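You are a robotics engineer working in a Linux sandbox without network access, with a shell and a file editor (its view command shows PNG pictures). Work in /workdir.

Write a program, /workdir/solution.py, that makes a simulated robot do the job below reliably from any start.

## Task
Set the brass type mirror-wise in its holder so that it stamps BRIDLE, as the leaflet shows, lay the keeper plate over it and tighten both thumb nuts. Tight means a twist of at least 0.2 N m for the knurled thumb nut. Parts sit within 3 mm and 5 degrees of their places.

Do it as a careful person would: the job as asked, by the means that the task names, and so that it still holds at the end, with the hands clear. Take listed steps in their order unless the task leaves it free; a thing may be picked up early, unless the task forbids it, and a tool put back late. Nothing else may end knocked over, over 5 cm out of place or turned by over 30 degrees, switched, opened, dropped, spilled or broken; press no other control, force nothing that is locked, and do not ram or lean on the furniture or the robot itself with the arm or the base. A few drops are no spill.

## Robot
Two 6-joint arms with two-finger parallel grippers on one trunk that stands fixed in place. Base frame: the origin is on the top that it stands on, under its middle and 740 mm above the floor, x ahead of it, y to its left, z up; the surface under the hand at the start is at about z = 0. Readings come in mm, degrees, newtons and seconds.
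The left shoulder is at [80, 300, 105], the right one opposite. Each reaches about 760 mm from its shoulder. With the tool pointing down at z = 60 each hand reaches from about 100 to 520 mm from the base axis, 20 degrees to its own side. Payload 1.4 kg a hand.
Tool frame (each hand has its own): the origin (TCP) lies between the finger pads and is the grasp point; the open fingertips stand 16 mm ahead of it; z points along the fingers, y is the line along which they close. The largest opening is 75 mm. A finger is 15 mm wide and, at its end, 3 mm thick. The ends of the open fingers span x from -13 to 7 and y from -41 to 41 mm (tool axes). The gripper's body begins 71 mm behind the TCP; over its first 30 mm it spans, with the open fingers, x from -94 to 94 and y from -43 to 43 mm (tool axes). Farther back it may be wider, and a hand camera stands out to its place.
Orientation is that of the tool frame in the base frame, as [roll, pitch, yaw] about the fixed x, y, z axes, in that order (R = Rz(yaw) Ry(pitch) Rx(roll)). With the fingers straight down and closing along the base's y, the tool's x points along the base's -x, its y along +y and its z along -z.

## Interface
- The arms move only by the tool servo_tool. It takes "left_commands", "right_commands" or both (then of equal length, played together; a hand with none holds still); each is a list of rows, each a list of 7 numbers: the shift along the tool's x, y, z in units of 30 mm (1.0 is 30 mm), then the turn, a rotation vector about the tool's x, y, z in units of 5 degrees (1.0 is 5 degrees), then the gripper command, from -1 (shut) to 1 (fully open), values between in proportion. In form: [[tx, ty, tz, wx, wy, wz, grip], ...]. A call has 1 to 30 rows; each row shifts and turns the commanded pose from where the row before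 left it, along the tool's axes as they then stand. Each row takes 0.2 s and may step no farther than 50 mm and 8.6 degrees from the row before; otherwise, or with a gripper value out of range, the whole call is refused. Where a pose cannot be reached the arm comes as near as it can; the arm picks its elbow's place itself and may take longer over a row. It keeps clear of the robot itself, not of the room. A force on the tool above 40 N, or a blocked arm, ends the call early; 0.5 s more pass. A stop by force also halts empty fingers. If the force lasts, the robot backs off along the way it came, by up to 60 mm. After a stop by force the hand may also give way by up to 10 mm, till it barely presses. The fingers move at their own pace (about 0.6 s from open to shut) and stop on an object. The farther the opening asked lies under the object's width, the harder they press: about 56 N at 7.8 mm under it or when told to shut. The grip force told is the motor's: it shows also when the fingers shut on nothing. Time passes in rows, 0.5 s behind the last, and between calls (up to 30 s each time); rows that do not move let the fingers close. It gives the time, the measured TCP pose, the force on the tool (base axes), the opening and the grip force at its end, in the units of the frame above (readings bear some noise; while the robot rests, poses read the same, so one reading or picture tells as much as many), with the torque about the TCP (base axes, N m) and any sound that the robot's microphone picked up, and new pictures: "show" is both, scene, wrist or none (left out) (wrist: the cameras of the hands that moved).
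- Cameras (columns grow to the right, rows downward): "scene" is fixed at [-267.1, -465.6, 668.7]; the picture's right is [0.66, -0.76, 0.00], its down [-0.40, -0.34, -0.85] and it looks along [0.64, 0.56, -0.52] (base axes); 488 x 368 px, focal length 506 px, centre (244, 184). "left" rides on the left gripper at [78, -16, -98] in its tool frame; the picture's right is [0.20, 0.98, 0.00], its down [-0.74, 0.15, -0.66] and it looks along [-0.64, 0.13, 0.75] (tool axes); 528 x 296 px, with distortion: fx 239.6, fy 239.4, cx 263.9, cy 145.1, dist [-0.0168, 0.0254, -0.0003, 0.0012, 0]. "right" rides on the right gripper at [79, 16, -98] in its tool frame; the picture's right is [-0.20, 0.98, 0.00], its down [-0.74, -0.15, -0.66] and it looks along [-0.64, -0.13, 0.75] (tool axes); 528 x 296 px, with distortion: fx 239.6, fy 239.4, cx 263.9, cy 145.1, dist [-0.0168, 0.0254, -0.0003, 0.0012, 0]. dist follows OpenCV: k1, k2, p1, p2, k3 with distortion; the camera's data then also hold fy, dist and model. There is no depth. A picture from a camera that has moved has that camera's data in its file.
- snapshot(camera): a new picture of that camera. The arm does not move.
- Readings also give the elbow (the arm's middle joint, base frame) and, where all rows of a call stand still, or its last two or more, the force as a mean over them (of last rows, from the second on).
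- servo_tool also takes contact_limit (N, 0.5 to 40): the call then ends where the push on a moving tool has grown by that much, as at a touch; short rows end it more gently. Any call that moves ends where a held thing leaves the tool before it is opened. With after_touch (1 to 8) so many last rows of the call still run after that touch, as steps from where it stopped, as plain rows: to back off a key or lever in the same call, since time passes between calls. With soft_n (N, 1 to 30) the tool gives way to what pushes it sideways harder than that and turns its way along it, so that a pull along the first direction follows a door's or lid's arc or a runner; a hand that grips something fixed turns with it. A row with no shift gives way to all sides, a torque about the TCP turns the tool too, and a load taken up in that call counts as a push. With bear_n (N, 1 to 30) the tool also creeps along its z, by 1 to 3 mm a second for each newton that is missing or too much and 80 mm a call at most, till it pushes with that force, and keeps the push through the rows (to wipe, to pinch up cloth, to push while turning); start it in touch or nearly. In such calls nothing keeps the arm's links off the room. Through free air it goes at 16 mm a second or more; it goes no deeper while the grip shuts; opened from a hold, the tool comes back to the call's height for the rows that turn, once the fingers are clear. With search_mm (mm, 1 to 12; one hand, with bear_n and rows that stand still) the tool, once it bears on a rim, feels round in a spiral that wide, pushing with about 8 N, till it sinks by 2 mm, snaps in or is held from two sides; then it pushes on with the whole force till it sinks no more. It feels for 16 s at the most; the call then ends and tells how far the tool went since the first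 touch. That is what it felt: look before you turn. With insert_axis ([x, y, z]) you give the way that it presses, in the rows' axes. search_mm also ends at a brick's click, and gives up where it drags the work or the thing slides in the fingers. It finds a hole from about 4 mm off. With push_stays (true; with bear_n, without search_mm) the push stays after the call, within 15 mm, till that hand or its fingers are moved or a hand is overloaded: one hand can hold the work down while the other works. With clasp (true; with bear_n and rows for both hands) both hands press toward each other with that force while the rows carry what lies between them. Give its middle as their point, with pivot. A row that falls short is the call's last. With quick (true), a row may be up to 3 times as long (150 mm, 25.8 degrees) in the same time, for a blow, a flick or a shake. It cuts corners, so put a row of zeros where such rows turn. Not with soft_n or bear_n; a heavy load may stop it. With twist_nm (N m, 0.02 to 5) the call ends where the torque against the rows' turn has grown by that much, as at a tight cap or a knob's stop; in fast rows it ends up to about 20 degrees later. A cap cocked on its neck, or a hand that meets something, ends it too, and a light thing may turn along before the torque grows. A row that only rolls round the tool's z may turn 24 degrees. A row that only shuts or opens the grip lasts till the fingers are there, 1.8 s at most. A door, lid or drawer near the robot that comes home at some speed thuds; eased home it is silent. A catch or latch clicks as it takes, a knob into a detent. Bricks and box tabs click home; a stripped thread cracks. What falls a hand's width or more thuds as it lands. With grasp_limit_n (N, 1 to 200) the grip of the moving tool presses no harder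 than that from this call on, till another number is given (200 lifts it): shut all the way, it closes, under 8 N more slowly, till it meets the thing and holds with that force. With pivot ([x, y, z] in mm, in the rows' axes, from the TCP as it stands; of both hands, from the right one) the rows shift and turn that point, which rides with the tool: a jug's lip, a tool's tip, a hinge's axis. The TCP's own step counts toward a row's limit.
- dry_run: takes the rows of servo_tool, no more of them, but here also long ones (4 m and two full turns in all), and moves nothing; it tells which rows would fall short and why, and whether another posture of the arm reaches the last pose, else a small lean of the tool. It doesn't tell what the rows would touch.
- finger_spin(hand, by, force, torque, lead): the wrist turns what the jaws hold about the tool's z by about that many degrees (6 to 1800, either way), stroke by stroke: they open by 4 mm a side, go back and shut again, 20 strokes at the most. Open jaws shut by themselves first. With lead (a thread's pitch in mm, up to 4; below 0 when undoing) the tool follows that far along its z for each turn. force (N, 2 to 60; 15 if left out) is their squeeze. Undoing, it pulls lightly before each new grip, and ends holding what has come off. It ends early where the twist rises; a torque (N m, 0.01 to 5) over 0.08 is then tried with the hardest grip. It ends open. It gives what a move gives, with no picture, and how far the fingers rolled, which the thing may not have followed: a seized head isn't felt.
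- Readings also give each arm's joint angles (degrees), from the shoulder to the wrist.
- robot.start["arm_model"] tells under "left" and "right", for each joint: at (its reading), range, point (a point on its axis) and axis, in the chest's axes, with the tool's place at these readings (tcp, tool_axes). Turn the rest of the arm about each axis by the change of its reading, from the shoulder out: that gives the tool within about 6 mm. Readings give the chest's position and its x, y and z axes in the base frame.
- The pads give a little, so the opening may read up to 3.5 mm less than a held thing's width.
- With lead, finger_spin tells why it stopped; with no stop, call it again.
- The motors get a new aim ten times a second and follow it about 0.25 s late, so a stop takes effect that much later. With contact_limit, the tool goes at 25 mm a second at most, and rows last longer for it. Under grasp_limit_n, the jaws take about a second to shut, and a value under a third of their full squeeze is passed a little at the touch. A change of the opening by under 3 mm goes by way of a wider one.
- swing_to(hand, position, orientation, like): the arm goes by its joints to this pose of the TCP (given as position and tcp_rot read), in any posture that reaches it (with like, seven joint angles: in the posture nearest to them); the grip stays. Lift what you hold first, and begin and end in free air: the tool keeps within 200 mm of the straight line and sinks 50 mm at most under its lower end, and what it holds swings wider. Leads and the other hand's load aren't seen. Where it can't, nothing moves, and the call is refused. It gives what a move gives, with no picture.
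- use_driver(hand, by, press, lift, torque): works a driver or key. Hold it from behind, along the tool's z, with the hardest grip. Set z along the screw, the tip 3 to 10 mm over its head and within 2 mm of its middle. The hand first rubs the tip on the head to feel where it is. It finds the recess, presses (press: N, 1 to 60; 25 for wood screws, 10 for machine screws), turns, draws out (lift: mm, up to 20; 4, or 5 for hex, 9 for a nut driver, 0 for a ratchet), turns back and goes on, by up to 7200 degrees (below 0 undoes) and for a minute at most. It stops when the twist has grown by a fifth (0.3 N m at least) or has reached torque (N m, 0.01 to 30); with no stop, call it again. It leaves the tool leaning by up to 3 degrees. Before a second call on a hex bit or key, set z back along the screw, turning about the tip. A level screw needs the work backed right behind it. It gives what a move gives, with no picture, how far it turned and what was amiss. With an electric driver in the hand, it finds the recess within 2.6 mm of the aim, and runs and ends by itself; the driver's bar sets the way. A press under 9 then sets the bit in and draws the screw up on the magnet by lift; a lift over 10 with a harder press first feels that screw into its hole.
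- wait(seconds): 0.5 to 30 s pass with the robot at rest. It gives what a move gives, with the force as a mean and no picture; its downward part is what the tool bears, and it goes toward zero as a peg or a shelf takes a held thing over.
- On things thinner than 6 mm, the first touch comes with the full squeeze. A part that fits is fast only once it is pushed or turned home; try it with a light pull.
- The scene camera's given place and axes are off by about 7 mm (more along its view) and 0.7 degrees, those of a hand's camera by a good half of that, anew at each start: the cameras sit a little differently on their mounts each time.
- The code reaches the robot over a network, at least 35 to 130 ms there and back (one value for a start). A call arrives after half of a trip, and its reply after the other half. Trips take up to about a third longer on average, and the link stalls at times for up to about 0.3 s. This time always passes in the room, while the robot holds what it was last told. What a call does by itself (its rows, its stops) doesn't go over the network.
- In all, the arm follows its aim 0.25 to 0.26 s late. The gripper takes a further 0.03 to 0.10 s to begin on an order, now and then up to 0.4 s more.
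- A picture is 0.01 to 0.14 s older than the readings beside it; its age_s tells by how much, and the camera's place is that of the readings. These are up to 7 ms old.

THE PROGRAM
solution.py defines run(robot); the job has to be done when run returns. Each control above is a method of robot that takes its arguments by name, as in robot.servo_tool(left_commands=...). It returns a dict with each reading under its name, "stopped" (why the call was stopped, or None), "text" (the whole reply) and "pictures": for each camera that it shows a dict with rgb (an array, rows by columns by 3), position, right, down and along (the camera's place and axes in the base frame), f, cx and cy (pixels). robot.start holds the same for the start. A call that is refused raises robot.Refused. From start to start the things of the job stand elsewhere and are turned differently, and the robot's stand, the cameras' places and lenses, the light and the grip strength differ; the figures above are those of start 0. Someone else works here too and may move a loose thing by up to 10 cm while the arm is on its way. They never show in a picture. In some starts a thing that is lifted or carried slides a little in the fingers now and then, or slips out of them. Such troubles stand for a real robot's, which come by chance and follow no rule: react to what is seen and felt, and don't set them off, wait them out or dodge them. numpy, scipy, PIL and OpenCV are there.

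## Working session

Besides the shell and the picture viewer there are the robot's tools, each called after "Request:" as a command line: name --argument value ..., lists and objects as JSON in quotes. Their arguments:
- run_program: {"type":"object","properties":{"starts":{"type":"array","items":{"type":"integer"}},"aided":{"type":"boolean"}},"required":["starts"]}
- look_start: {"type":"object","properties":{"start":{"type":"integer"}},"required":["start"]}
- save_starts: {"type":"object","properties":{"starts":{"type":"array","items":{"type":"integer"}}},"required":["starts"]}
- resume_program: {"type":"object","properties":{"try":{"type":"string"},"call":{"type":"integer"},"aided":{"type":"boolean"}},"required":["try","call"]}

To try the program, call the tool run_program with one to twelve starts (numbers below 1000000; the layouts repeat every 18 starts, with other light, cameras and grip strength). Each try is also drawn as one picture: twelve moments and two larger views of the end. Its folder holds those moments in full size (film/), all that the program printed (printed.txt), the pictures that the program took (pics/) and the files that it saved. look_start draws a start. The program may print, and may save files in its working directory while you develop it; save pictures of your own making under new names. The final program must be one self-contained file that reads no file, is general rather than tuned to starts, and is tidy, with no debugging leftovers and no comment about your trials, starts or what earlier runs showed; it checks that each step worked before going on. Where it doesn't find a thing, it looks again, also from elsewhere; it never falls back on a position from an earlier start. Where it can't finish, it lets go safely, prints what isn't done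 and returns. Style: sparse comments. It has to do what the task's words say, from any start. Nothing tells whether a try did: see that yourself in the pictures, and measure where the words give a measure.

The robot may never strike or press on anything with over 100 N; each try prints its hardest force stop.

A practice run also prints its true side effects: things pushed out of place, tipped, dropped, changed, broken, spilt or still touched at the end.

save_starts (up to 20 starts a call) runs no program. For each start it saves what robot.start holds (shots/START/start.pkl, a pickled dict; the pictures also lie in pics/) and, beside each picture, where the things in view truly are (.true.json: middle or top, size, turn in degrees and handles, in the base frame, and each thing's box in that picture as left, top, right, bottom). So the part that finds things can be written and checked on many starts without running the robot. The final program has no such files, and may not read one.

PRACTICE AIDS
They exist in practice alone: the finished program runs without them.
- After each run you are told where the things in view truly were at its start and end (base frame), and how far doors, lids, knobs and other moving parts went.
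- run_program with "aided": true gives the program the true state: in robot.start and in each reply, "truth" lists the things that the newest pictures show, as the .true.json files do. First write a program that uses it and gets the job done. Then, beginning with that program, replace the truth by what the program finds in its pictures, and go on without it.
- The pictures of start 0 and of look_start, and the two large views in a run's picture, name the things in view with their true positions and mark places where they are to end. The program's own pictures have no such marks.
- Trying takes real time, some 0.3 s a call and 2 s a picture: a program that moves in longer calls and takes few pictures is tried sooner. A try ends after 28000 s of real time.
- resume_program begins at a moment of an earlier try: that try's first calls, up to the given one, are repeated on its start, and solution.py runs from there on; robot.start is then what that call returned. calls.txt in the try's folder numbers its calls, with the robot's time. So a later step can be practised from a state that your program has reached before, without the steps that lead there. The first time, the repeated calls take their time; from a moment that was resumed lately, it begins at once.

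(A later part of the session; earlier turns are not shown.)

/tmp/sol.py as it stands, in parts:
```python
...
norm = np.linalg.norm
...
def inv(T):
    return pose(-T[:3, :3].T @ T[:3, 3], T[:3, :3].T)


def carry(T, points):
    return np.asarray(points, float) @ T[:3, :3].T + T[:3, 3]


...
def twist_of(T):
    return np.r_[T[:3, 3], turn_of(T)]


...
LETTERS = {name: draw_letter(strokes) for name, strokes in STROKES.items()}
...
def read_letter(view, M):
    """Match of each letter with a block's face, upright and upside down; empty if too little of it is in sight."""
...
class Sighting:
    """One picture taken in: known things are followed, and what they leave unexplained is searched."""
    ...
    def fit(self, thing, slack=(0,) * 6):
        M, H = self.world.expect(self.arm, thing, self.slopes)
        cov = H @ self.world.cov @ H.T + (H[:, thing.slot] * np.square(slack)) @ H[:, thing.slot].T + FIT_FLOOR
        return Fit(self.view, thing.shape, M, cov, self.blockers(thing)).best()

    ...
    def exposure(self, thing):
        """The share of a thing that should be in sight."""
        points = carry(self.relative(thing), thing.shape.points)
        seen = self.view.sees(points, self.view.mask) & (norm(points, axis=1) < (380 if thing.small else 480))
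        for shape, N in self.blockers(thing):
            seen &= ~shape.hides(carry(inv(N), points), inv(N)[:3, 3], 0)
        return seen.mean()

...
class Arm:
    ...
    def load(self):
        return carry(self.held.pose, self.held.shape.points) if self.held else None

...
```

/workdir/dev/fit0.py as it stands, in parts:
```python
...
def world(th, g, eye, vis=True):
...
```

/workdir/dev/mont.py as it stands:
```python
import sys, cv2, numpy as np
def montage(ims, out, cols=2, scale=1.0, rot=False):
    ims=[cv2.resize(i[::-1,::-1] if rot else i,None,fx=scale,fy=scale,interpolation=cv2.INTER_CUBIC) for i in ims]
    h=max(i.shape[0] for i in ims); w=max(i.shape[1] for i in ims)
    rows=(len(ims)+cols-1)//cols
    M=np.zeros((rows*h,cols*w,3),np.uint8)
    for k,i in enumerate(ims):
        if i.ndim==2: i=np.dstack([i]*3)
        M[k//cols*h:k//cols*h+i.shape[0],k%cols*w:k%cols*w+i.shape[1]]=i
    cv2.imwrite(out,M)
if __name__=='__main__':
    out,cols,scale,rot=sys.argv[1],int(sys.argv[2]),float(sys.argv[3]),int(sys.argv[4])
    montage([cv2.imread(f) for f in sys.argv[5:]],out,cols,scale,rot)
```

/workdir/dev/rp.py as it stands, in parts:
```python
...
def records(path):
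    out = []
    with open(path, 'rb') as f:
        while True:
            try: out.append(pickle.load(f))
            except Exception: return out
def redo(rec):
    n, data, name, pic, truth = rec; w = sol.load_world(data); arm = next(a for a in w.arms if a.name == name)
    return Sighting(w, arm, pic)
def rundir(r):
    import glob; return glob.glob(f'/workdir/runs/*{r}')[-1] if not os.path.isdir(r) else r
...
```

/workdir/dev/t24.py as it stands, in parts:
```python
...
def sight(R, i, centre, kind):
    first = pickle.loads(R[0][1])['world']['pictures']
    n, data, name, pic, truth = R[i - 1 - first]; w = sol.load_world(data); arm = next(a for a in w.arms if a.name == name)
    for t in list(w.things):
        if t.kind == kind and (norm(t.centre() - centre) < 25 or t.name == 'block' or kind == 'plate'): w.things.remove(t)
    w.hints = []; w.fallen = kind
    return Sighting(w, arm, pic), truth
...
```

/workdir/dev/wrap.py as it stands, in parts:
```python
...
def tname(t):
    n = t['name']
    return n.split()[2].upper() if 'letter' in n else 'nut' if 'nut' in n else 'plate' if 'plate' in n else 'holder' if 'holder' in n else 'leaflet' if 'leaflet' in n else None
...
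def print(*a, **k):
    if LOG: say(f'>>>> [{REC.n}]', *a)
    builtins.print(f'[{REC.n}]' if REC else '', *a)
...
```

```bash
cd /workdir; cat dev/lib.py dev/ed.py dev/build.py; cd runs; grep -n "pic \|>>>>\|====" 019_start117/log.txt | cut -c1-260 | sed -n 1,75p
```

```text
import os; os.environ['OMP_NUM_THREADS'] = os.environ['OPENBLAS_NUM_THREADS'] = '1'
import sys, pickle, json, time, types; sys.path.insert(0, '/workdir/dev')
import build
from mont import montage
open('/tmp/sol.py', 'w').write(build.text()); sys.path.insert(0, '/tmp')
import sol
from sol import *
np.set_printoptions(precision=2, suppress=True, linewidth=200)
def tname(t):
    n = t['name']
    return n.split()[2].upper() if 'letter' in n else 'nut' if 'nut' in n else 'plate' if 'plate' in n else 'holder' if 'holder' in n else 'leaflet' if 'leaflet' in n else None
def truth_of(s):
    th = {}
    for c in ('scene', 'left', 'right'):
        for t in json.load(open(f'/workdir/shots/{s % 18}/pics/000_{c}.true.json'))['things']: th[(t['name'], tuple(t['centre']))] = t
    return list(th.values())
def errors(world, truth):
    out = []
    for th in world.things:
        c = [t for t in truth if tname(t) == th.name]; W = th.where()
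        if th.name == 'leaflet': out.append(f'leaf {W[0,3]:.0f},{W[1,3]:.0f},{heading(W):.0f}'); continue
        if not c: out.append(f'{th.name}? {W[:3,3].round(0)}'); continue
        t = min(c, key=lambda t: norm(np.array(t['centre'][:2]) - W[:2, 3])); d = W[:2, 3] - t['centre'][:2]
        a = 0 if th.name == 'nut' else wrap(heading(W) - t['yaw'])
        if th.name in 'IH' or not th.small: a = wrap(2 * a) / 2
        out.append(f"{th.name}{'!' * th.misses} {d[0]:.1f},{d[1]:.1f},{a:.0f}")
    return ' | '.join(out)
def overlay(S, rgb, k=2):
    im = cv2.resize(rgb[..., ::-1], None, fx=k, fy=k, interpolation=cv2.INTER_CUBIC)
    cs = cv2.findContours(cv2.resize(S.view.mask, None, fx=k, fy=k), cv2.RETR_LIST, cv2.CHAIN_APPROX_NONE)[0]; cv2.drawContours(im, cs, -1, (255, 0, 255), 1)
    labels = []
    for th in S.world.things:
        if th.hand not in (None, S.arm): continue
        M = S.relative(th); uv, n, _ = Fit(S.view, th.shape, M, np.eye(6), S.blockers(th)).edges(M)
        c = (0, 255, 0) if th.seen == S.world.pictures else (0, 0, 255)
        for p in (uv + .5) * k - .5: cv2.circle(im, tuple(np.round(p * 16).astype(int)), 8, c, -1, cv2.LINE_AA, 4)
        if len(uv): labels.append((th.name, uv.mean(0) * k, c))
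    for kind, spot in S.world.hints:
        p = carry(inv(S.arm.camera), spot)
        if p[2] > 30: cv2.circle(im, tuple((S.view.project(p) * k).astype(int)), 14, (255, 255, 0), 1)
    im = np.ascontiguousarray(im[::-1, ::-1])
    for n, p, c in labels: cv2.putText(im, n, (int(im.shape[1] - p[0] + 15), int(im.shape[0] - p[1] - 15)), 0, .5, c, 1)
    return im
def sub(path, old, new):
    path = '/workdir/src/' + path; s = open(path).read(); assert s.count(old) == 1, (path, s.count(old), old); open(path, 'w').write(s.replace(old, new))
def between(path, first, last, new):
    """Replaces from the start of first up to the start of last."""
    path = '/workdir/src/' + path; s = open(path).read(); assert s.count(first) == 1, (path, s.count(first), first)
    i = s.index(first); j = s.index(last, i + 1) if last else len(s); open(path, 'w').write(s[:i] + new + s[j:])
import sys, glob
def text(extra=()):
    parts = [open(f).read().rstrip('\n') for f in sorted(glob.glob('/workdir/src/[a-z]_*.py'))] + [open(f).read() for f in extra]
    return '\n\n\n'.join(parts).rstrip('\n') + '\n'
if __name__ == '__main__':
    open('/workdir/solution.py', 'w').write(text(sys.argv[1:]))
1:  [0] pic 1 l 0.7s 
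2:  [0] pic 2 r 1.4s 
3:==== [0] survey () t=2
4:  [5] pic 3 r 1.7s holder -1.4,4.0,-0.5,-2 | leaflet@532,143,-93 | nut -8.8,3.3,-0.2,0
5:  [7] pic 4 r 2.4s D 2.4,9.3,-0.1,-3 | I -10.7,3.5,-0.1,-4 hints b338,401 b412,369 b269,427
6:  [9] pic 5 r 0.7s L 0.9,-3.9,-0.1,-3 | B 4.2,-0.8,-0.1,-4 hints b338,401 b412,369 b269,427
7:  [11] pic 6 r 0.5s holder 1.2,3.8,-0.6,-1 | leaflet@536,138,-90 | nut -3.0,1.7,-0.2,0 hints b338,401 b412,369 b269,427 n423,-184
8:  [14] pic 7 l 0.7s P -0.8,-0.4,-0.1,2 | T 2.0,2.9,-0.1,1 | nut -2.2,1.0,-0.2,0 hints n423,-184 b334,397
9:  [16] pic 8 l 0.7s nut -1.4,1.7,-0.2,0 hints n423,-184 b334,397 b352,561
10:  [18] pic 9 l 0.4s holder -0.3,3.5,-0.6,-1 | I -5.4,1.8,-0.1,-2 hints n423,-184 b334,397 b352,561
12:  [20] pic 10 l 0.5s holder -0.7,3.1,-0.6,-1 | D 0.7,8.2,-0.1,-1 hints n423,-184 b334,397 b352,561
13:  [22] pic 11 l 1.3s holder -1.7,1.8,-0.8,-1 | leaflet@531,136,-90 | nut -3.8,0.4,-0.2,0 | I -4.3,2.3,-0.0,-1 | plate -3.0,3.4,-0.4,-0 hints n423,-184 b334,397 b352,561
16:==== [22] set_type ('B',) t=57
19:  [25] pic 12 r 0.3s leaflet@532,136,-90 | nut! | I -3.1,1.6,0.2,-1 | L -0.9,-1.0,-0.1,-0 | B -0.4,-0.4,-0.1,-2 | plate -2.4,2.8,-0.6,-0 | rests@283,189,-90 hints n423,-184 b334,397 b352,561 n439,-54
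25:  [33] pic 13 r 0.4s holder -1.2,1.5,-0.8,-1 | leaflet@532,136,-90 | nut -2.4,0.6,-0.4,0 | B* -1.1,1.2,0.7,-1 hints n423,-184 b334,397 b352,561 n439,-54
29:  [37] pic 14 r 0.3s holder -1.4,1.5,-0.7,-1 | leaflet@532,136,-90 | nut -2.3,0.6,-0.4,0 | B* -0.9,1.2,-0.1,-1 hints n423,-184 b334,397 b352,561 n439,-54
34:  [44] pic 15 r 0.3s holder -1.2,0.9,-0.8,-0 | leaflet@532,135,-90 | nut -2.2,0.1,-0.5,0 | B -1.9,1.1,-0.2,-0 hints n423,-184 b334,397 b352,561 n439,-54
37:==== [44] set_type ('BR',) t=103
39:  [47] pic 16 l 0.6s leaflet@532,136,-90 | P -0.4,2.5,-0.0,-0 | T 0.4,1.2,-0.1,0 | nut -0.2,2.2,-0.2,0 hints n423,-184 n439,-54 b331,400 b349,559
40:  [49] pic 17 l 0.8s holder -1.7,0.7,-0.8,-0 | P -0.2,2.9,-0.0,-0 | T 0.6,1.5,-0.2,-0 | nut 0.1,2.7,-0.2,0 | R -0.1,1.4,-0.1,-1 hints n423,-184 n439,-54 b352,557
43:  [51] pic 18 l 0.6s holder -1.7,0.6,-0.8,-0 | P -0.2,3.2,0.0,-0 | nut 0.1,2.7,-0.2,0 | R -0.2,1.5,-0.1,-1 hints n423,-184 n439,-54 b352,557
47:>>>> [57] Setback: the R block slipped out of the hand.
50:  [60] pic 19 l 0.4s holder -1.6,0.5,-0.8,-0 | nut -0.1,2.9,-0.2,0 | R 0.1,1.9,-0.1,-1 hints n423,-184 n439,-54 b353,559
53:  [62] pic 20 l 0.6s holder -1.5,0.3,-0.9,-0 | P -0.4,3.4,0.1,-0 | nut -0.0,3.2,-0.3,0 | R -0.2,1.8,-0.1,-1 hints n423,-184 n439,-54 b353,559
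58:  [69] pic 21 l 0.8s holder -1.5,0.4,-0.8,-0 | leaflet@531,136,-90 | B -2.2,0.5,-0.3,-0 | plate -2.1,1.9,-0.5,-0 | R* -1.1,-0.2,0.2,-1 hints n423,-184 n439,-54 b353,559
61:  [72] pic 22 l 0.5s holder -1.5,0.4,-0.8,-0 | leaflet@531,136,-90 | B -2.3,0.6,-0.3,-0 | plate -2.0,1.8,-0.5,-0 | R* -0.9,-0.3,-0.1,-0 hints n423,-184 n439,-54 b353,559
66:  [79] pic 23 l 0.4s holder -1.4,0.2,-0.8,-0 | leaflet@531,135,-90 | B -2.2,0.4,-0.4,-0 | plate -1.9,1.6,-0.5,-0 | R -1.6,-0.1,-0.4,-0 hints n423,-184 n439,-54 b353,559
69:==== [79] set_type ('BRI',) t=173
72:  [81] pic 24 l 0.5s holder -1.4,0.2,-0.9,-0 | I -2.8,1.2,0.1,-1 | plate -1.9,1.6,-0.5,-0 hints n423,-184 n439,-54 b353,559 b264,-164
78:  [89] pic 25 l 0.5s holder -1.3,0.1,-0.8,-0 | leaflet@531,135,-90 | I* -1.6,1.0,-0.8,-1 | B -2.0,0.4,-0.4,-0 | plate -1.8,1.6,-0.5,-0 | R -1.3,0.2,-0.4,-0 hints n423,-184 n439,-54 b353,559 b264,-164
81:  [92] pic 26 l 0.5s holder -1.4,0.1,-0.8,-0 | leaflet@531,135,-90 | I* -1.1,-1.6,1.4,-1 | B -2.1,0.3,-0.4,-0 | plate -1.7,1.5,-0.5,-0 | R -1.3,0.1,-0.4,-0 hints n423,-184 n439,-54 b353,559 b264,-164
86:  [99] pic 27 l 0.6s holder -1.6,-0.1,-0.8,-0 | leaflet@531,135,-90 | I -1.6,0.1,-0.3,-0 | B -2.3,0.1,-0.3,-0 | plate -1.7,1.3,-0.5,-0 hints n423,-184 n439,-54 b353,559 b264,-164
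89:==== [99] set_type ('BRID',) t=218
92:  [101] pic 28 l 0.3s leaflet@531,135,-91 | D -0.4,3.8,-0.1,-0 | P 0.0,3.5,0.1,-1 | T 1.0,1.6,-0.2,-1 | plate -1.8,1.5,-0.6,-0 hints n423,-184 n439,-54 b353,559 b264,-164
96:  [107] pic 29 l 0.4s holder -1.8,0.0,-0.7,-1 | leaflet@531,135,-91 | D* -1.5,-0.0,-0.4,-0 | I -1.6,0.2,-0.3,-0 | T 1.0,1.7,-0.2,-1 | plate -1.9,1.4,-0.6,-0 | R -1.7,0.0,-0.2,-0 hints n423,-184 n439,-54 b353,559 b264,-164
99:  [110] pic 30 l 0.3s holder -1.8,-0.0,-0.7,-0 | leaflet@531,135,-91 | D* -1.9,-0.3,0.0,-0 | I -1.6,0.2,-0.3,-0 | plate -1.9,1.4,-0.6,-0 | R -1.7,-0.0,-0.2,-0 hints n423,-184 n439,-54 b353,559 b264,-164
104:  [117] pic 31 l 1.0s holder -2.0,-0.1,-0.8,-0 | leaflet@531,135,-91 | D! | I! | plate -1.9,1.4,-0.6,-0 | R! hints n423,-184 n439,-54 b353,559 b264,-164 b427,122
105:  [119] pic 32 l 0.7s holder -1.9,-0.1,-0.8,-0 | leaflet@531,135,-91 | plate -1.8,1.4,-0.6,-0 hints n423,-184 n439,-54 b353,559 b264,-164 b407,125
106:>>>> [119] Setback: the D block is not at its place.
107:  [121] pic 33 l 0.4s holder -1.8,-0.0,-0.7,-0 | nut -2.9,-0.3,-0.5,0 | B -2.5,0.1,-0.1,-0 hints n423,-184 n439,-54 b353,559 b264,-164 b416,128
109:  [123] pic 34 l 0.4s holder -1.6,0.1,-0.7,-0 | leaflet@531,135,-91 | nut -2.8,-0.3,-0.5,0 | B! hints n423,-184 b353,559 b264,-164 b417,119
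111:  [125] pic 35 l 0.4s holder -1.7,0.2,-0.7,-0 | leaflet@531,135,-91 | nut -2.8,-0.3,-0.5,0 hints n423,-184 b353,559 b264,-164 b401,126
113:  [127] pic 36 l 0.3s holder -1.7,0.2,-0.7,-0 hints n423,-184 b353,559 b264,-164 b411,116
114:  [129] pic 37 l 0.5s holder -1.6,0.3,-0.6,-0 | leaflet@531,135,-91 | nut -2.8,-0.3,-0.6,0 hints n423,-184 b353,559 b264,-164 b418,118
119:  [131] pic 38 l 0.2s  hints n423,-184 b264,-164 b418,118 b355,561
120:  [133] pic 39 l 0.2s nut 0.4,2.9,-0.2,0 hints n423,-184 b264,-164 b418,118 b360,561
125:  [135] pic 40 l 0.2s  hints n423,-184 b418,118 b360,561 b263,-166
126:  [137] pic 41 l 0.5s nut -2.6,-0.2,-0.5,0 | L -1.7,-1.9,-0.1,-0 hints n423,-184 b418,118 b360,561 b255,-170
131:  [139] pic 42 l 0.7s holder -1.5,0.4,-0.6,-0 | leaflet@531,135,-90 hints n423,-184 b360,561 b255,-170 b403,115
132:  [141] pic 43 l 0.7s holder -1.4,0.5,-0.6,-0 | leaflet@531,135,-90 | nut -2.6,-0.2,-0.6,0 hints n423,-184 b360,561 b255,-170 b421,113
136:  [143] pic 44 l 0.5s holder -1.4,0.4,-0.7,-0 | leaflet@531,135,-90 | plate -1.6,1.5,-0.6,-0 hints n423,-184 b360,561 b255,-170 b426,116
137:  [146] pic 45 r 0.3s leaflet@531,135,-90 | nut -2.4,-0.2,-0.6,0 | L -2.0,-1.2,-0.1,-0 hints b360,561 b255,-170 b426,116
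138:  [149] pic 46 l 0.2s P -0.2,3.1,0.0,-0 | T 0.8,1.5,-0.2,-1 hints b360,561 b255,-170 b426,116
139:  [151] pic 47 l 0.9s holder -1.4,0.4,-0.7,-0 | plate -1.6,1.4,-0.6,-0 hints b360,561 b255,-170 b423,113
140:  [153] pic 48 l 0.2s holder -1.3,0.4,-0.8,-0 | T 0.6,1.5,-0.1,-1 hints b360,561 b255,-170 b423,113
141:  [155] pic 49 l 0.1s leaflet@531,135,-90 hints b360,561 b255,-170 b423,113
142:  [158] pic 50 r 0.3s holder -1.3,0.4,-0.8,-0 | leaflet@531,135,-90 | nut -2.4,-0.2,-0.6,0 | L -2.0,-1.2,-0.1,-0 hints b360,561 b255,-170 b423,113
143:  [161] pic 51 l 0.2s plate -1.6,1.4,-0.5,-0 hints b360,561 b255,-170 b423,113
144:  [163] pic 52 l 0.0s leaflet@531,135,-90 hints b360,561 b255,-170 b423,113
146:  [165] pic 53 l 0.8s holder -1.3,0.4,-0.8,-0 | leaflet@531,135,-90 | nut -2.4,-0.2,-0.6,0 hints b360,561 b255,-170 b411,128 b431,107
147:  [167] pic 54 l 0.6s holder -1.3,0.4,-0.8,-0 | leaflet@531,135,-90 hints b360,561 b255,-170 b403,110 b428,121
152:  [169] pic 55 l 0.4s P -0.2,2.9,0.1,-1 | nut 0.1,2.6,-0.3,0 | plate -1.5,1.4,-0.5,-0 hints b255,-170 b403,110 b428,121 b355,563
153:  [171] pic 56 l 0.3s  hints b255,-170 b403,110 b428,121 b352,560
159:  [173] pic 57 l 0.1s block 0.9,2.8,1.3,-136 hints b255,-170 b403,110 b428,121
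166:  [181] pic 58 l 0.2s leaflet@531,135,-90 | T 0.6,1.4,-0.1,-1 | block* 2.7,2.1,-0.2,-2 hints b255,-170 b403,110 b428,121
172:  [189] pic 59 l 0.3s P -0.2,2.9,0.1,-1 | T 0.5,1.4,-0.1,-1 | nut 0.2,2.7,-0.4,0 hints b255,-170 b403,110 b428,121 b365,433
173:  [191] pic 60 l 0.2s P -0.2,2.9,0.1,-1 | nut 0.2,2.8,-0.4,0 hints b255,-170 b403,110 b428,121 b367,434
179:  [193] pic 61 l 0.2s T 0.5,1.4,-0.1,-1 | nut 0.3,2.8,-0.4,0 | block -0.4,1.6,0.3,-83 hints b255,-170 b403,110 b428,121
186:  [201] pic 62 l 0.2s leaflet@531,135,-90 | T 0.5,1.4,-0.1,-1 | block* 1.4,2.3,0.5,1 hints b255,-170 b403,110 b428,121
192:  [209] pic 63 l 0.3s P -0.2,2.9,0.1,-1 | T 0.5,1.3,-0.1,-1 | nut 0.3,2.9,-0.4,0 hints b255,-170 b403,110 b428,121 b367,434
193:  [211] pic 64 l 0.3s leaflet@531,135,-90 | T 0.6,1.3,-0.1,-1 | nut 0.4,2.8,-0.4,0 hints b255,-170 b403,110 b428,121 b363,435
198:  [213] pic 65 l 0.4s L -2.1,-0.7,-0.1,-0 hints b403,110 b428,121 b363,435 b256,-170
199:  [215] pic 66 l 0.9s holder! hints b403,110 b428,121 b363,435 b266,-166
204:  [217] pic 67 l 0.8s holder -1.3,0.5,-0.8,-0 | leaflet@531,135,-90 hints b363,435 b266,-166 b422,121
205:  [219] pic 68 l 0.5s holder -1.3,0.6,-0.8,-0 | plate -1.5,1.5,-0.5,-0 hints b363,435 b266,-166 b414,102
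```

```bash
cd /workdir/dev; cat > t30.py <<'EOF'
"""t30.py run pics... : prints support, count and letter scores of each small thing's fit"""
from rp import *
_cred = Sighting.credible
def cred(self, thing, fit, new=False):
    r = _cred(self, thing, fit, new)
    if thing.small:
        s = read_letter(self.view, fit.M) if thing.name in LETTERS else {}
        txt = f'own {s[thing.name, 0]:.2f} rival {max(v for (l, _), v in s.items() if l != thing.name):.2f}' if s else ''
        print(f'    {thing.name}{"*" if thing.hand else ""} new={int(new)} support {fit.support:.2f} count {fit.count} dist {norm(fit.M[:3,3]):.0f} moved {norm(twist_of(inv(fit.prior) @ fit.M)[:3]):.1f} {txt} -> {r}')
    return r
Sighting.credible = cred
R = records(rundir(sys.argv[1]) + '/sight.pkl')
for i in [i for a in sys.argv[2:] for i in (range(int(a.split('-')[0]), int(a.split('-')[-1]) + 1))]:
    print(i); redo(R[i - 1])
EOF
python3 t30.py 019_start117 29-37; python3 rp.py 019_start117 2 -1.6 31 32 34 35 >/dev/null
```

```text
29
    D* new=0 support 0.60 count 82 dist 155 moved 0.5 own 0.90 rival 0.68 -> True
    D* new=0 support 0.60 count 82 dist 155 moved 0.5 own 0.90 rival 0.68 -> True
    R new=0 support 0.73 count 50 dist 183 moved 0.2 own 0.97 rival 0.69 -> True
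    R new=0 support 0.73 count 50 dist 183 moved 0.2 own 0.97 rival 0.69 -> True
    I new=0 support 0.83 count 71 dist 187 moved 0.5 own 0.99 rival 0.77 -> True
    I new=0 support 0.83 count 71 dist 187 moved 0.5 own 0.99 rival 0.77 -> True
    T new=0 support 0.64 count 69 dist 354 moved 0.6  -> True
    T new=0 support 0.64 count 69 dist 354 moved 0.6  -> True
30
    D* new=0 support 0.59 count 70 dist 155 moved 0.6 own 0.91 rival 0.69 -> True
    D* new=0 support 0.59 count 70 dist 155 moved 0.6 own 0.91 rival 0.69 -> True
    R new=0 support 0.73 count 77 dist 155 moved 0.1 own 0.98 rival 0.82 -> True
    R new=0 support 0.73 count 77 dist 155 moved 0.1 own 0.98 rival 0.82 -> True
    I new=0 support 0.62 count 68 dist 161 moved 0.3 own 0.98 rival 0.76 -> True
    I new=0 support 0.62 count 68 dist 161 moved 0.3 own 0.98 rival 0.76 -> True
    T new=0 support 0.36 count 40 dist 344 moved 0.4  -> False
    T new=0 support 0.36 count 40 dist 344 moved 0.4  -> False
31
    R new=0 support 0.50 count 74 dist 167 moved 0.3 own 0.98 rival 0.81 -> False
    R new=0 support 0.50 count 74 dist 167 moved 0.3 own 0.98 rival 0.81 -> False
    I new=0 support 0.34 count 90 dist 173 moved 0.2 own 0.99 rival 0.78 -> False
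    I new=0 support 0.34 count 90 dist 173 moved 0.2 own 0.99 rival 0.78 -> False
    D new=0 support 0.45 count 145 dist 181 moved 0.5 own 0.91 rival 0.66 -> False
    D new=0 support 0.45 count 145 dist 181 moved 0.5 own 0.91 rival 0.66 -> False
    T new=0 support 0.31 count 102 dist 354 moved 0.1  -> False
    T new=0 support 0.31 count 102 dist 354 moved 0.1  -> False
    I new=1 support 0.42 count 94 dist 184 moved 0.9 own 0.85 rival 0.72 -> False
    R new=1 support 0.39 count 79 dist 176 moved 1.0 own 0.77 rival 0.74 -> False
    I new=1 support 0.40 count 112 dist 172 moved 1.1 own 0.85 rival 0.69 -> False
    R new=1 support 0.46 count 105 dist 166 moved 0.9 own 0.82 rival 0.72 -> False
32
    R new=0 support 0.44 count 96 dist 208 moved 0.8 own 0.93 rival 0.76 -> False
    R new=0 support 0.44 count 96 dist 208 moved 0.8 own 0.93 rival 0.76 -> False
    I new=0 support 0.36 count 108 dist 209 moved 0.6 own 0.97 rival 0.78 -> False
    I new=0 support 0.36 count 108 dist 209 moved 0.6 own 0.97 rival 0.78 -> False
    D new=0 support 0.50 count 132 dist 211 moved 2.1 own 0.97 rival 0.69 -> False
    D new=0 support 0.50 count 132 dist 211 moved 2.1 own 0.97 rival 0.69 -> False
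    I new=1 support 0.31 count 89 dist 220 moved 0.3 own 0.94 rival 0.77 -> False
    R new=1 support 0.39 count 84 dist 219 moved 1.2 own 0.83 rival 0.72 -> False
    I new=1 support 0.38 count 108 dist 208 moved 0.3 own 0.97 rival 0.78 -> False
    R new=1 support 0.46 count 93 dist 208 moved 0.5 own 0.94 rival 0.76 -> False
33
    B new=0 support 0.59 count 125 dist 291 moved 0.2 own 0.82 rival 0.57 -> True
    B new=0 support 0.59 count 125 dist 291 moved 0.2 own 0.82 rival 0.57 -> True
    nut new=0 support 0.56 count 64 dist 388 moved 0.7  -> True
    nut new=0 support 0.56 count 64 dist 388 moved 0.7  -> True
    I new=1 support 0.35 count 88 dist 290 moved 2.2 own 0.46 rival 0.36 -> False
    D new=1 support 0.56 count 104 dist 285 moved 0.8 own 0.82 rival 0.51 -> False
    I new=1 support 0.34 count 109 dist 277 moved 0.5 own 0.86 rival 0.68 -> False
    D new=1 support 0.50 count 119 dist 273 moved 0.3 own 0.87 rival 0.58 -> False
34
    B new=0 support 0.47 count 123 dist 186 moved 0.1 own 0.80 rival 0.66 -> False
    B new=0 support 0.47 count 123 dist 186 moved 0.1 own 0.80 rival 0.66 -> False
    nut new=0 support 0.58 count 62 dist 257 moved 0.9  -> True
    nut new=0 support 0.58 count 62 dist 257 moved 0.9  -> True
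    I new=1 support 0.25 count 88 dist 202 moved 0.5 own 0.87 rival 0.72 -> False
    R new=1 support 0.35 count 104 dist 200 moved 1.0 own 0.77 rival 0.65 -> False
    I new=1 support 0.40 count 108 dist 190 moved 1.5 own 0.85 rival 0.73 -> False
    R new=1 support 0.42 count 124 dist 187 moved 0.7 own 0.87 rival 0.73 -> False
35
    B new=0 support 0.44 count 102 dist 235 moved 0.1 own 0.98 rival 0.72 -> False
    B new=0 support 0.44 count 102 dist 235 moved 0.1 own 0.98 rival 0.72 -> False
    nut new=0 support 0.73 count 42 dist 294 moved 0.4  -> True
    nut new=0 support 0.73 count 42 dist 294 moved 0.4  -> True
    I new=1 support 0.46 count 63 dist 246 moved 0.5 own 0.94 rival 0.78 -> False
    D new=1 support 0.45 count 88 dist 249 moved 0.5 own 0.88 rival 0.57 -> False
    I new=1 support 0.52 count 87 dist 235 moved 0.5 own 0.98 rival 0.77 -> False
    R new=1 support 0.46 count 101 dist 234 moved 0.6 own 0.97 rival 0.76 -> False
36
    I new=1 support 0.41 count 93 dist 266 moved 3.2 own 0.17 rival 0.41 -> False
    R new=1 support 0.41 count 109 dist 258 moved 0.9 own 0.73 rival 0.66 -> False
    I new=1 support 0.38 count 109 dist 254 moved 1.1 own 0.80 rival 0.64 -> False
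    R new=1 support 0.40 count 125 dist 246 moved 0.7 own 0.85 rival 0.73 -> False
37
    nut new=0 support 0.68 count 47 dist 293 moved 1.0  -> True
    nut new=0 support 0.68 count 47 dist 293 moved 1.0  -> True
    I new=1 support 0.30 count 88 dist 239 moved 0.8 own 0.87 rival 0.69 -> False
    R new=1 support 0.36 count 103 dist 238 moved 1.3 own 0.65 rival 0.48 -> False
    I new=1 support 0.33 count 104 dist 226 moved 0.6 own 0.88 rival 0.72 -> False
    R new=1 support 0.36 count 116 dist 225 moved 1.0 own 0.82 rival 0.75 -> False
```

View /tmp/m.png

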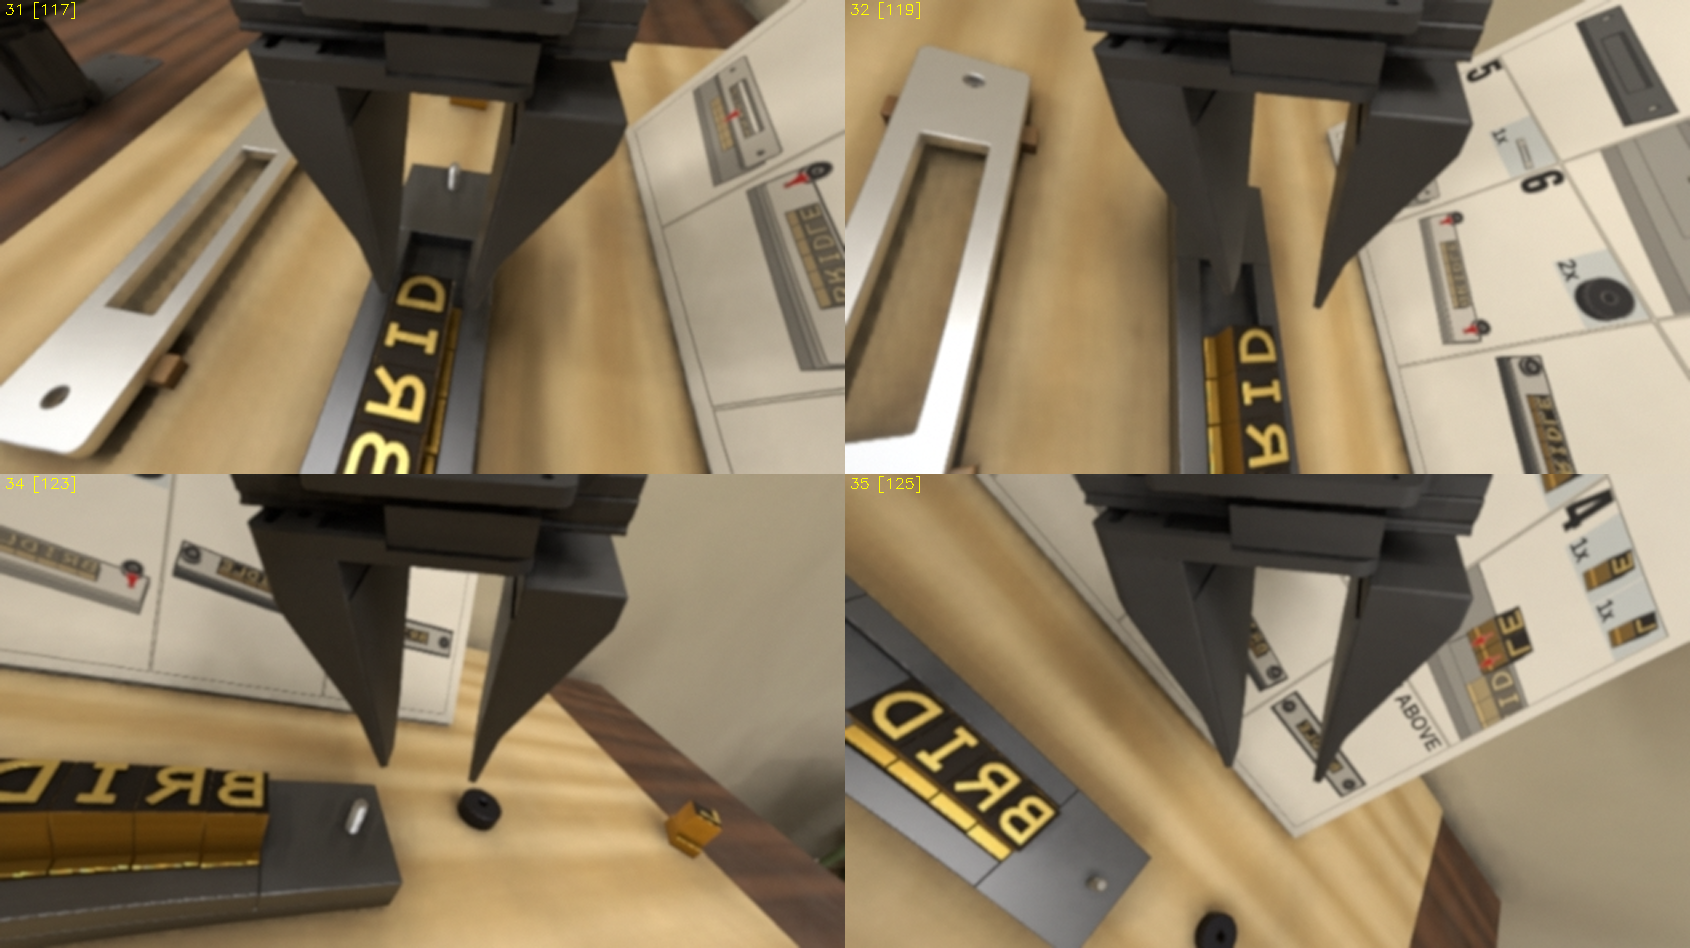

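```bash
cd /workdir/dev; nproc; cat > t31.py <<'EOF'
"""collects statistics of all credibility decisions against the truth"""
from rp import *
from multiprocessing import Pool
import glob
rows = []
_cred = Sighting.credible
CUR = {}
def cred(self, thing, fit, new=False):
    r = _cred(self, thing, fit, new)
    if fit.count < 25: return r
    s = read_letter(self.view, fit.M) if thing.name in LETTERS else {}
    P = carry(self.arm.camera @ fit.M, thing.shape.centre)
    c = [t for t in CUR['truth'] if tname(t) == thing.name]
    err = min([norm(np.array(t['centre'][:2]) - P[:2]) for t in c], default=-1)
    own = s[thing.name, 0] if s else np.nan; rival = max(v for (l, _), v in s.items() if l != thing.name) if s else np.nan
    rows.append(dict(run=CUR['run'], pic=self.world.pictures, arm=self.arm.name, name=thing.name, held=bool(thing.hand), new=new, support=fit.support, count=fit.count, dist=norm(fit.M[:3, 3]), moved=norm(twist_of(inv(fit.prior) @ fit.M)[:3]), own=own, rival=rival, err=err, ok=r, exposure=self.exposure(thing)))
    return r
Sighting.credible = cred
def work(d):
    rows.clear()
    for rec in records(d + '/sight.pkl'):
        CUR.update(run=d.split('/')[-1], truth=rec[4]); redo(rec)
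    return list(rows)
if __name__ == '__main__':
    out = sum(Pool(6).map(work, sorted(glob.glob(f'/workdir/runs/{sys.argv[1]}_*'))), [])
    pickle.dump(out, open('/tmp/cred.pkl', 'wb')); print(len(out))
EOF
time python3 t31.py 019
```

```text
2
12314
real	4m21.060s
user	7m27.933s
sys	0m4.329s
```

```bash
cd /workdir/dev; cat > t32.py <<'EOF'
import pickle, numpy as np, collections
R = pickle.load(open('/tmp/cred.pkl', 'rb'))
L = set('BRIDLEHPT')
def pct(v): return ' '.join(f'{x:.2f}' for x in np.percentile(v, [2, 10, 50])) + f'({len(v)})' if len(v) else '-'
print('support of right fits (err<5, near), percentiles 2/10/50')
for run in sorted({r['run'] for r in R}):
    for arm in ('left', 'right'):
        g = [r for r in R if r['run'] == run and r['arm'] == arm and 0 <= r['err'] < 5 and not r['new']]
        print(run[-3:], arm[0], 'blk', pct([r['support'] for r in g if r['name'] in L and not r['held'] and r['dist'] < 300 and r['exposure'] > .75]), '| held', pct([r['support'] for r in g if r['name'] in L and r['held']]),
          '| nut', pct([r['support'] for r in g if r['name'] == 'nut' and not r['held'] and r['dist'] < 300 and r['exposure'] > .75]), '| nut*', pct([r['support'] for r in g if r['name'] == 'nut' and r['held']]),
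          '| hold', pct([r['support'] for r in g if r['name'] == 'holder' and r['exposure'] > .4]), '| plate', pct([r['support'] for r in g if r['name'] == 'plate' and r['exposure'] > .4]))
print('letters: right vs wrong by own score')
for new in (False, True):
    for lo, hi in ((.5, .7), (.7, .8), (.8, .85), (.85, .9), (.9, 1.01)):
        g = [r for r in R if r['name'] in L and r['new'] == new and not r['held'] and lo <= r['own'] < hi and r['own'] > r['rival'] + .08]
        print(new, lo, 'right', pct([r['support'] for r in g if 0 <= r['err'] < 7]), 'wrong', [(r['run'][-3:], r['pic'], r['name'], round(r['support'], 2), round(r['err'])) for r in g if not 0 <= r['err'] < 7][:8], sum(not 0 <= r['err'] < 7 for r in g))
EOF
python3 t32.py | sed 's/np.float64//g'
```

```text
support of right fits (err<5, near), percentiles 2/10/50
100 l blk - | held - | nut - | nut* - | hold - | plate -
100 r blk - | held - | nut - | nut* - | hold - | plate -
101 l blk 0.75 0.78 0.83(48) | held 0.84 0.88 0.91(20) | nut 0.73 0.75 0.80(78) | nut* 0.80 0.80 0.81(8) | hold 0.71 0.71 0.84(8) | plate 0.67 0.75 0.88(62)
101 r blk 0.85 0.85 0.89(8) | held 0.83 0.83 0.88(6) | nut 0.82 0.82 0.82(2) | nut* - | hold 0.67 0.67 0.78(6) | plate 0.85 0.85 0.88(6)
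102 l blk 0.59 0.65 0.72(56) | held 0.61 0.63 0.72(20) | nut 0.68 0.70 0.76(56) | nut* 0.82 0.82 0.82(4) | hold 0.66 0.66 0.71(14) | plate 0.49 0.57 0.78(38)
102 r blk 0.75 0.75 0.78(8) | held - | nut - | nut* - | hold - | plate -
103 l blk 0.50 0.55 0.74(58) | held 0.66 0.68 0.74(25) | nut 0.69 0.71 0.79(28) | nut* 0.78 0.78 0.81(4) | hold 0.69 0.70 0.74(24) | plate 0.64 0.73 0.82(40)
103 r blk 0.77 0.77 0.80(4) | held 0.77 0.77 0.79(6) | nut 0.64 0.69 0.76(38) | nut* 0.76 0.76 0.79(4) | hold 0.70 0.70 0.73(6) | plate 0.59 0.63 0.83(54)
104 l blk 0.80 0.80 0.83(6) | held - | nut - | nut* - | hold - | plate -
104 r blk 0.91 0.91 0.91(2) | held - | nut - | nut* - | hold - | plate -
105 l blk 0.75 0.80 0.86(67) | held 0.74 0.84 0.87(26) | nut 0.84 0.84 0.84(2) | nut* 0.80 0.80 0.81(4) | hold 0.75 0.76 0.82(20) | plate 0.67 0.84 0.93(42)
105 r blk 0.74 0.76 0.82(14) | held 0.80 0.80 0.81(6) | nut 0.62 0.65 0.74(38) | nut* 0.73 0.73 0.75(4) | hold 0.71 0.71 0.72(4) | plate 0.65 0.67 0.78(54)
106 l blk 0.56 0.58 0.66(20) | held 0.57 0.60 0.65(21) | nut 0.63 0.67 0.79(58) | nut* 0.72 0.72 0.73(6) | hold 0.61 0.67 0.70(58) | plate 0.43 0.55 0.63(74)
106 r blk 0.76 0.76 0.76(2) | held 0.72 0.72 0.72(2) | nut - | nut* - | hold 0.61 0.61 0.74(6) | plate 0.57 0.57 0.57(2)
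107 l blk - | held - | nut - | nut* - | hold - | plate -
107 r blk - | held - | nut - | nut* - | hold - | plate -
112 l blk 0.68 0.72 0.82(70) | held 0.73 0.78 0.82(29) | nut 0.75 0.77 0.80(26) | nut* - | hold 0.62 0.73 0.80(18) | plate 0.66 0.69 0.85(62)
112 r blk 0.78 0.78 0.79(6) | held - | nut 0.68 0.68 0.74(6) | nut* 0.77 0.77 0.80(4) | hold 0.38 0.38 0.39(6) | plate 0.80 0.80 0.80(2)
114 l blk 0.83 0.84 0.87(114) | held 0.79 0.83 0.88(26) | nut 0.77 0.78 0.80(26) | nut* 0.83 0.83 0.84(4) | hold 0.78 0.78 0.84(12) | plate 0.71 0.73 0.85(40)
114 r blk 0.82 0.82 0.82(2) | held - | nut 0.59 0.64 0.73(38) | nut* 0.70 0.70 0.74(4) | hold - | plate 0.57 0.69 0.88(52)
116 l blk 0.49 0.49 0.66(8) | held - | nut - | nut* 0.72 0.72 0.72(2) | hold 0.66 0.66 0.71(8) | plate 0.60 0.63 0.76(20)
116 r blk - | held - | nut 0.82 0.82 0.82(2) | nut* - | hold - | plate 0.77 0.77 0.79(16)
117 l blk 0.36 0.48 0.65(214) | held 0.59 0.60 0.64(21) | nut 0.61 0.64 0.73(126) | nut* 0.72 0.72 0.76(4) | hold 0.46 0.53 0.64(124) | plate 0.44 0.52 0.69(106)
117 r blk 0.56 0.69 0.76(40) | held 0.69 0.69 0.74(6) | nut 0.68 0.69 0.71(22) | nut* 0.77 0.77 0.77(4) | hold 0.52 0.54 0.75(22) | plate 0.49 0.53 0.64(14)
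letters: right vs wrong by own score
False 0.5 right 0.50 0.61 0.69(36) wrong [('104', 57, 'T', (0.83), 7), ('104', 57, 'T', (0.83), 7), ('107', 15, 'I', (0.83), 15), ('107', 15, 'I', (0.83), 15)] 4
False 0.7 right 0.56 0.60 0.71(78) wrong [('100', 34, 'E', (0.76), 17), ('100', 34, 'E', (0.76), 17), ('100', 53, 'E', (0.7), 12), ('100', 53, 'E', (0.7), 12), ('104', 9, 'B', (0.83), 8), ('104', 9, 'B', (0.83), 8), ('105', 20, 'E', (0.85), 10), ('105', 20, 'E', (0.85), 10)] 20
False 0.8 right 0.54 0.59 0.74(90) wrong [('100', 24, 'T', (0.71), 18), ('100', 24, 'T', (0.71), 18), ('104', 37, 'R', (0.77), 8), ('104', 37, 'R', (0.77), 8), ('104', 38, 'B', (0.8), 9), ('104', 38, 'B', (0.8), 9), ('104', 44, 'B', (0.86), 8), ('104', 44, 'B', (0.86), 8)] 36
False 0.85 right 0.44 0.58 0.70(179) wrong [('100', 6, 'L', (0.76), 15), ('100', 6, 'L', (0.76), 15), ('100', 19, 'B', (0.61), 9), ('100', 19, 'B', (0.61), 9), ('100', 49, 'D', (0.56), 10), ('100', 49, 'D', (0.56), 10), ('100', 49, 'R', (0.56), 10), ('100', 49, 'R', (0.56), 10)] 56
False 0.9 right 0.49 0.61 0.78(1754) wrong [('100', 9, 'I', (0.71), 26), ('100', 9, 'I', (0.71), 26), ('100', 11, 'L', (0.81), 12), ('100', 11, 'L', (0.81), 12), ('100', 13, 'B', (0.62), 10), ('100', 13, 'B', (0.62), 10), ('100', 16, 'B', (0.65), 9), ('100', 16, 'B', (0.65), 9)] 627
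True 0.5 right 0.35 0.36 0.45(9) wrong [('100', 7, 'E', (0.8), 20), ('100', 73, 'E', (0.62), 13), ('100', 73, 'L', (0.37), 20), ('104', 3, 'T', (0.81), 8), ('104', 29, 'L', (0.21), 139), ('104', 44, 'T', (0.12), 535), ('114', 20, 'I', (0.0), 489), ('114', 20, 'L', (0.0), 642)] 28
True 0.7 right 0.32 0.33 0.47(36) wrong [('100', 8, 'P', (0.63), 17), ('103', 3, 'E', (0.77), 9), ('104', 29, 'I', (0.8), 9), ('106', 8, 'T', (0.68), 7), ('114', 20, 'I', (0.0), 551), ('116', 6, 'E', (0.69), 7), ('116', 10, 'B', (0.69), 9), ('116', 66, 'D', (0.63), 16)] 11
True 0.8 right 0.30 0.33 0.53(20) wrong [('103', 4, 'I', (0.82), 9), ('103', 5, 'D', (0.72), 8), ('104', 3, 'B', (0.8), 8), ('104', 47, 'L', (0.77), 9), ('105', 7, 'E', (0.86), 10), ('107', 4, 'I', (0.64), 20), ('117', 67, 'I', (0.35), 11), ('117', 166, 'R', (0.42), 8)] 8
True 0.85 right 0.29 0.30 0.41(28) wrong [('100', 7, 'R', (0.73), 24), ('100', 7, 'D', (0.74), 24), ('100', 10, 'E', (0.67), 22), ('103', 4, 'L', (0.9), 7), ('104', 3, 'L', (0.8), 10), ('105', 20, 'T', (0.85), 9), ('106', 5, 'E', (0.63), 11), ('107', 28, 'L', (0.78), 12)] 10
True 0.9 right 0.30 0.36 0.66(124) wrong [('100', 4, 'L', (0.86), 16), ('100', 8, 'T', (0.76), 17), ('100', 10, 'P', (0.75), 22), ('100', 12, 'B', (0.64), 10), ('100', 28, 'H', (0.77), 7), ('100', 44, 'E', (0.68), 17), ('100', 73, 'E', (0.57), 12), ('101', 7, 'R', (0.88), 13)] 28
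```

```bash
cd /workdir/dev; cat > t33.py <<'EOF'
from rp import *
import glob
def blur_of(rgb):
    g = rgb.astype(np.float32).mean(2)
    def slope(a): return np.hypot(cv2.Sobel(a, -1, 1, 0), cv2.Sobel(a, -1, 0, 1))
    a, b = slope(g), slope(cv2.GaussianBlur(g, (0, 0), 1.5))
    top = b > np.percentile(b, 98)
    r = np.percentile((cv2.dilate(a, np.ones((3, 3))) / cv2.dilate(b, np.ones((3, 3))).clip(1e-3))[top], 50)
    noise = np.median(np.abs(cv2.Laplacian(g, -1))) / 3
    return 1.5 / np.sqrt(r * r - 1), noise, np.percentile(g, 80)
for d in sorted(glob.glob('/workdir/runs/019_*')):
    R = records(d + '/sight.pkl')
    for arm in ('left', 'right'):
        v = np.array([blur_of(r[3]['rgb']) for r in R if r[2] == arm][:25])
        print(d[-3:], arm[0], len(v), 'blur', np.percentile(v[:, 0], [0, 50, 100]), 'noise', np.median(v[:, 1]).round(2), 'level', np.median(v[:, 2]).round())
for s in range(18):
    st = pickle.load(open(f'/workdir/shots/{s}/start.pkl', 'rb'))
    print(s, [np.round(blur_of(st['pictures'][a]['rgb']), 2) for a in ('left', 'right')])
EOF
python3 t33.py
```

```text
100 l 25 blur [0.96 1.05 1.09] noise 0.78 level 143.0
100 r 7 blur [0.92 0.93 0.96] noise 0.78 level 136.0
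101 l 25 blur [0.8  0.83 0.85] noise 0.89 level 161.0
101 r 11 blur [0.72 0.73 0.75] noise 0.89 level 160.0
102 l 25 blur [1.02 1.07 1.09] noise 0.78 level 133.0
102 r 12 blur [0.84 0.86 0.88] noise 0.78 level 130.0
103 l 25 blur [0.91 0.95 1.06] noise 0.78 level 160.0
103 r 25 blur [0.88 0.93 0.95] noise 0.78 level 141.0
104 l 25 blur [0.84 0.86 0.98] noise 0.78 level 144.0
104 r 25 blur [0.84 0.85 0.89] noise 0.78 level 167.0
105 l 25 blur [0.73 0.76 0.83] noise 0.89 level 141.0
105 r 25 blur [0.89 0.93 0.96] noise 0.89 level 155.0
106 l 25 blur [1.11 1.15 1.21] noise 0.89 level 173.0
106 r 7 blur [0.84 0.86 0.89] noise 0.78 level 155.0
107 l 25 blur [0.89 0.92 0.99] noise 0.89 level 146.0
107 r 11 blur [1.04 1.09 1.12] noise 0.78 level 129.0
112 l 25 blur [0.84 0.89 0.93] noise 0.89 level 164.0
112 r 15 blur [0.82 0.88 0.92] noise 0.78 level 151.0
114 l 25 blur [0.67 0.7  0.82] noise 0.89 level 170.0
114 r 25 blur [0.82 0.86 0.95] noise 0.78 level 140.0
116 l 25 blur [0.95 1.07 1.12] noise 0.78 level 156.0
116 r 25 blur [0.8  0.82 0.86] noise 0.89 level 121.0
117 l 25 blur [1.16 1.19 1.21] noise 0.78 level 157.0
117 r 25 blur [0.93 0.96 1.03] noise 0.89 level 155.0
0 [array([  0.75,   0.89, 145.  ], dtype=float32), array([  0.75,   0.78, 135.67], dtype=float32)]
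1 [array([  0.77,   0.89, 143.33], dtype=float32), array([  0.93,   0.78, 133.  ], dtype=float32)]
2 [array([  0.83,   0.78, 126.33], dtype=float32), array([  0.69,   0.89, 163.33], dtype=float32)]
3 [array([  0.73,   0.89, 139.67], dtype=float32), array([  0.92,   0.78, 145.67], dtype=float32)]
4 [array([  0.83,   0.78, 140.67], dtype=float32), array([  0.9 ,   0.78, 145.33], dtype=float32)]
5 [array([  0.78,   0.78, 127.33], dtype=float32), array([  0.7 ,   0.78, 116.  ], dtype=float32)]
6 [array([  1.02,   0.78, 130.  ], dtype=float32), array([  1.04,   0.78, 135.33], dtype=float32)]
7 [array([  0.93,   0.78, 126.  ], dtype=float32), array([  0.93,   0.78, 174.  ], dtype=float32)]
8 [array([  0.89,   0.78, 140.67], dtype=float32), array([  0.87,   0.78, 165.33], dtype=float32)]
9 [array([  0.74,   0.89, 143.  ], dtype=float32), array([  0.92,   0.78, 140.33], dtype=float32)]
10 [array([  0.75,   0.78, 135.67], dtype=float32), array([  1.11,   0.78, 138.33], dtype=float32)]
11 [array([  0.85,   0.78, 134.33], dtype=float32), array([  0.77,   0.78, 146.67], dtype=float32)]
12 [array([  1.06,   0.78, 137.  ], dtype=float32), array([  0.99,   0.78, 136.67], dtype=float32)]
13 [array([  0.74,   0.89, 128.67], dtype=float32), array([  0.72,   1.  , 182.33], dtype=float32)]
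14 [array([  0.87,   0.78, 134.67], dtype=float32), array([  0.94,   0.89, 180.33], dtype=float32)]
15 [array([  0.76,   0.89, 165.33], dtype=float32), array([  0.8 ,   0.78, 141.67], dtype=float32)]
16 [array([  0.74,   0.89, 128.33], dtype=float32), array([  0.71,   0.78, 120.  ], dtype=float32)]
17 [array([  0.74,   0.78, 129.33], dtype=float32), array([  0.89,   0.67, 128.67], dtype=float32)]
```

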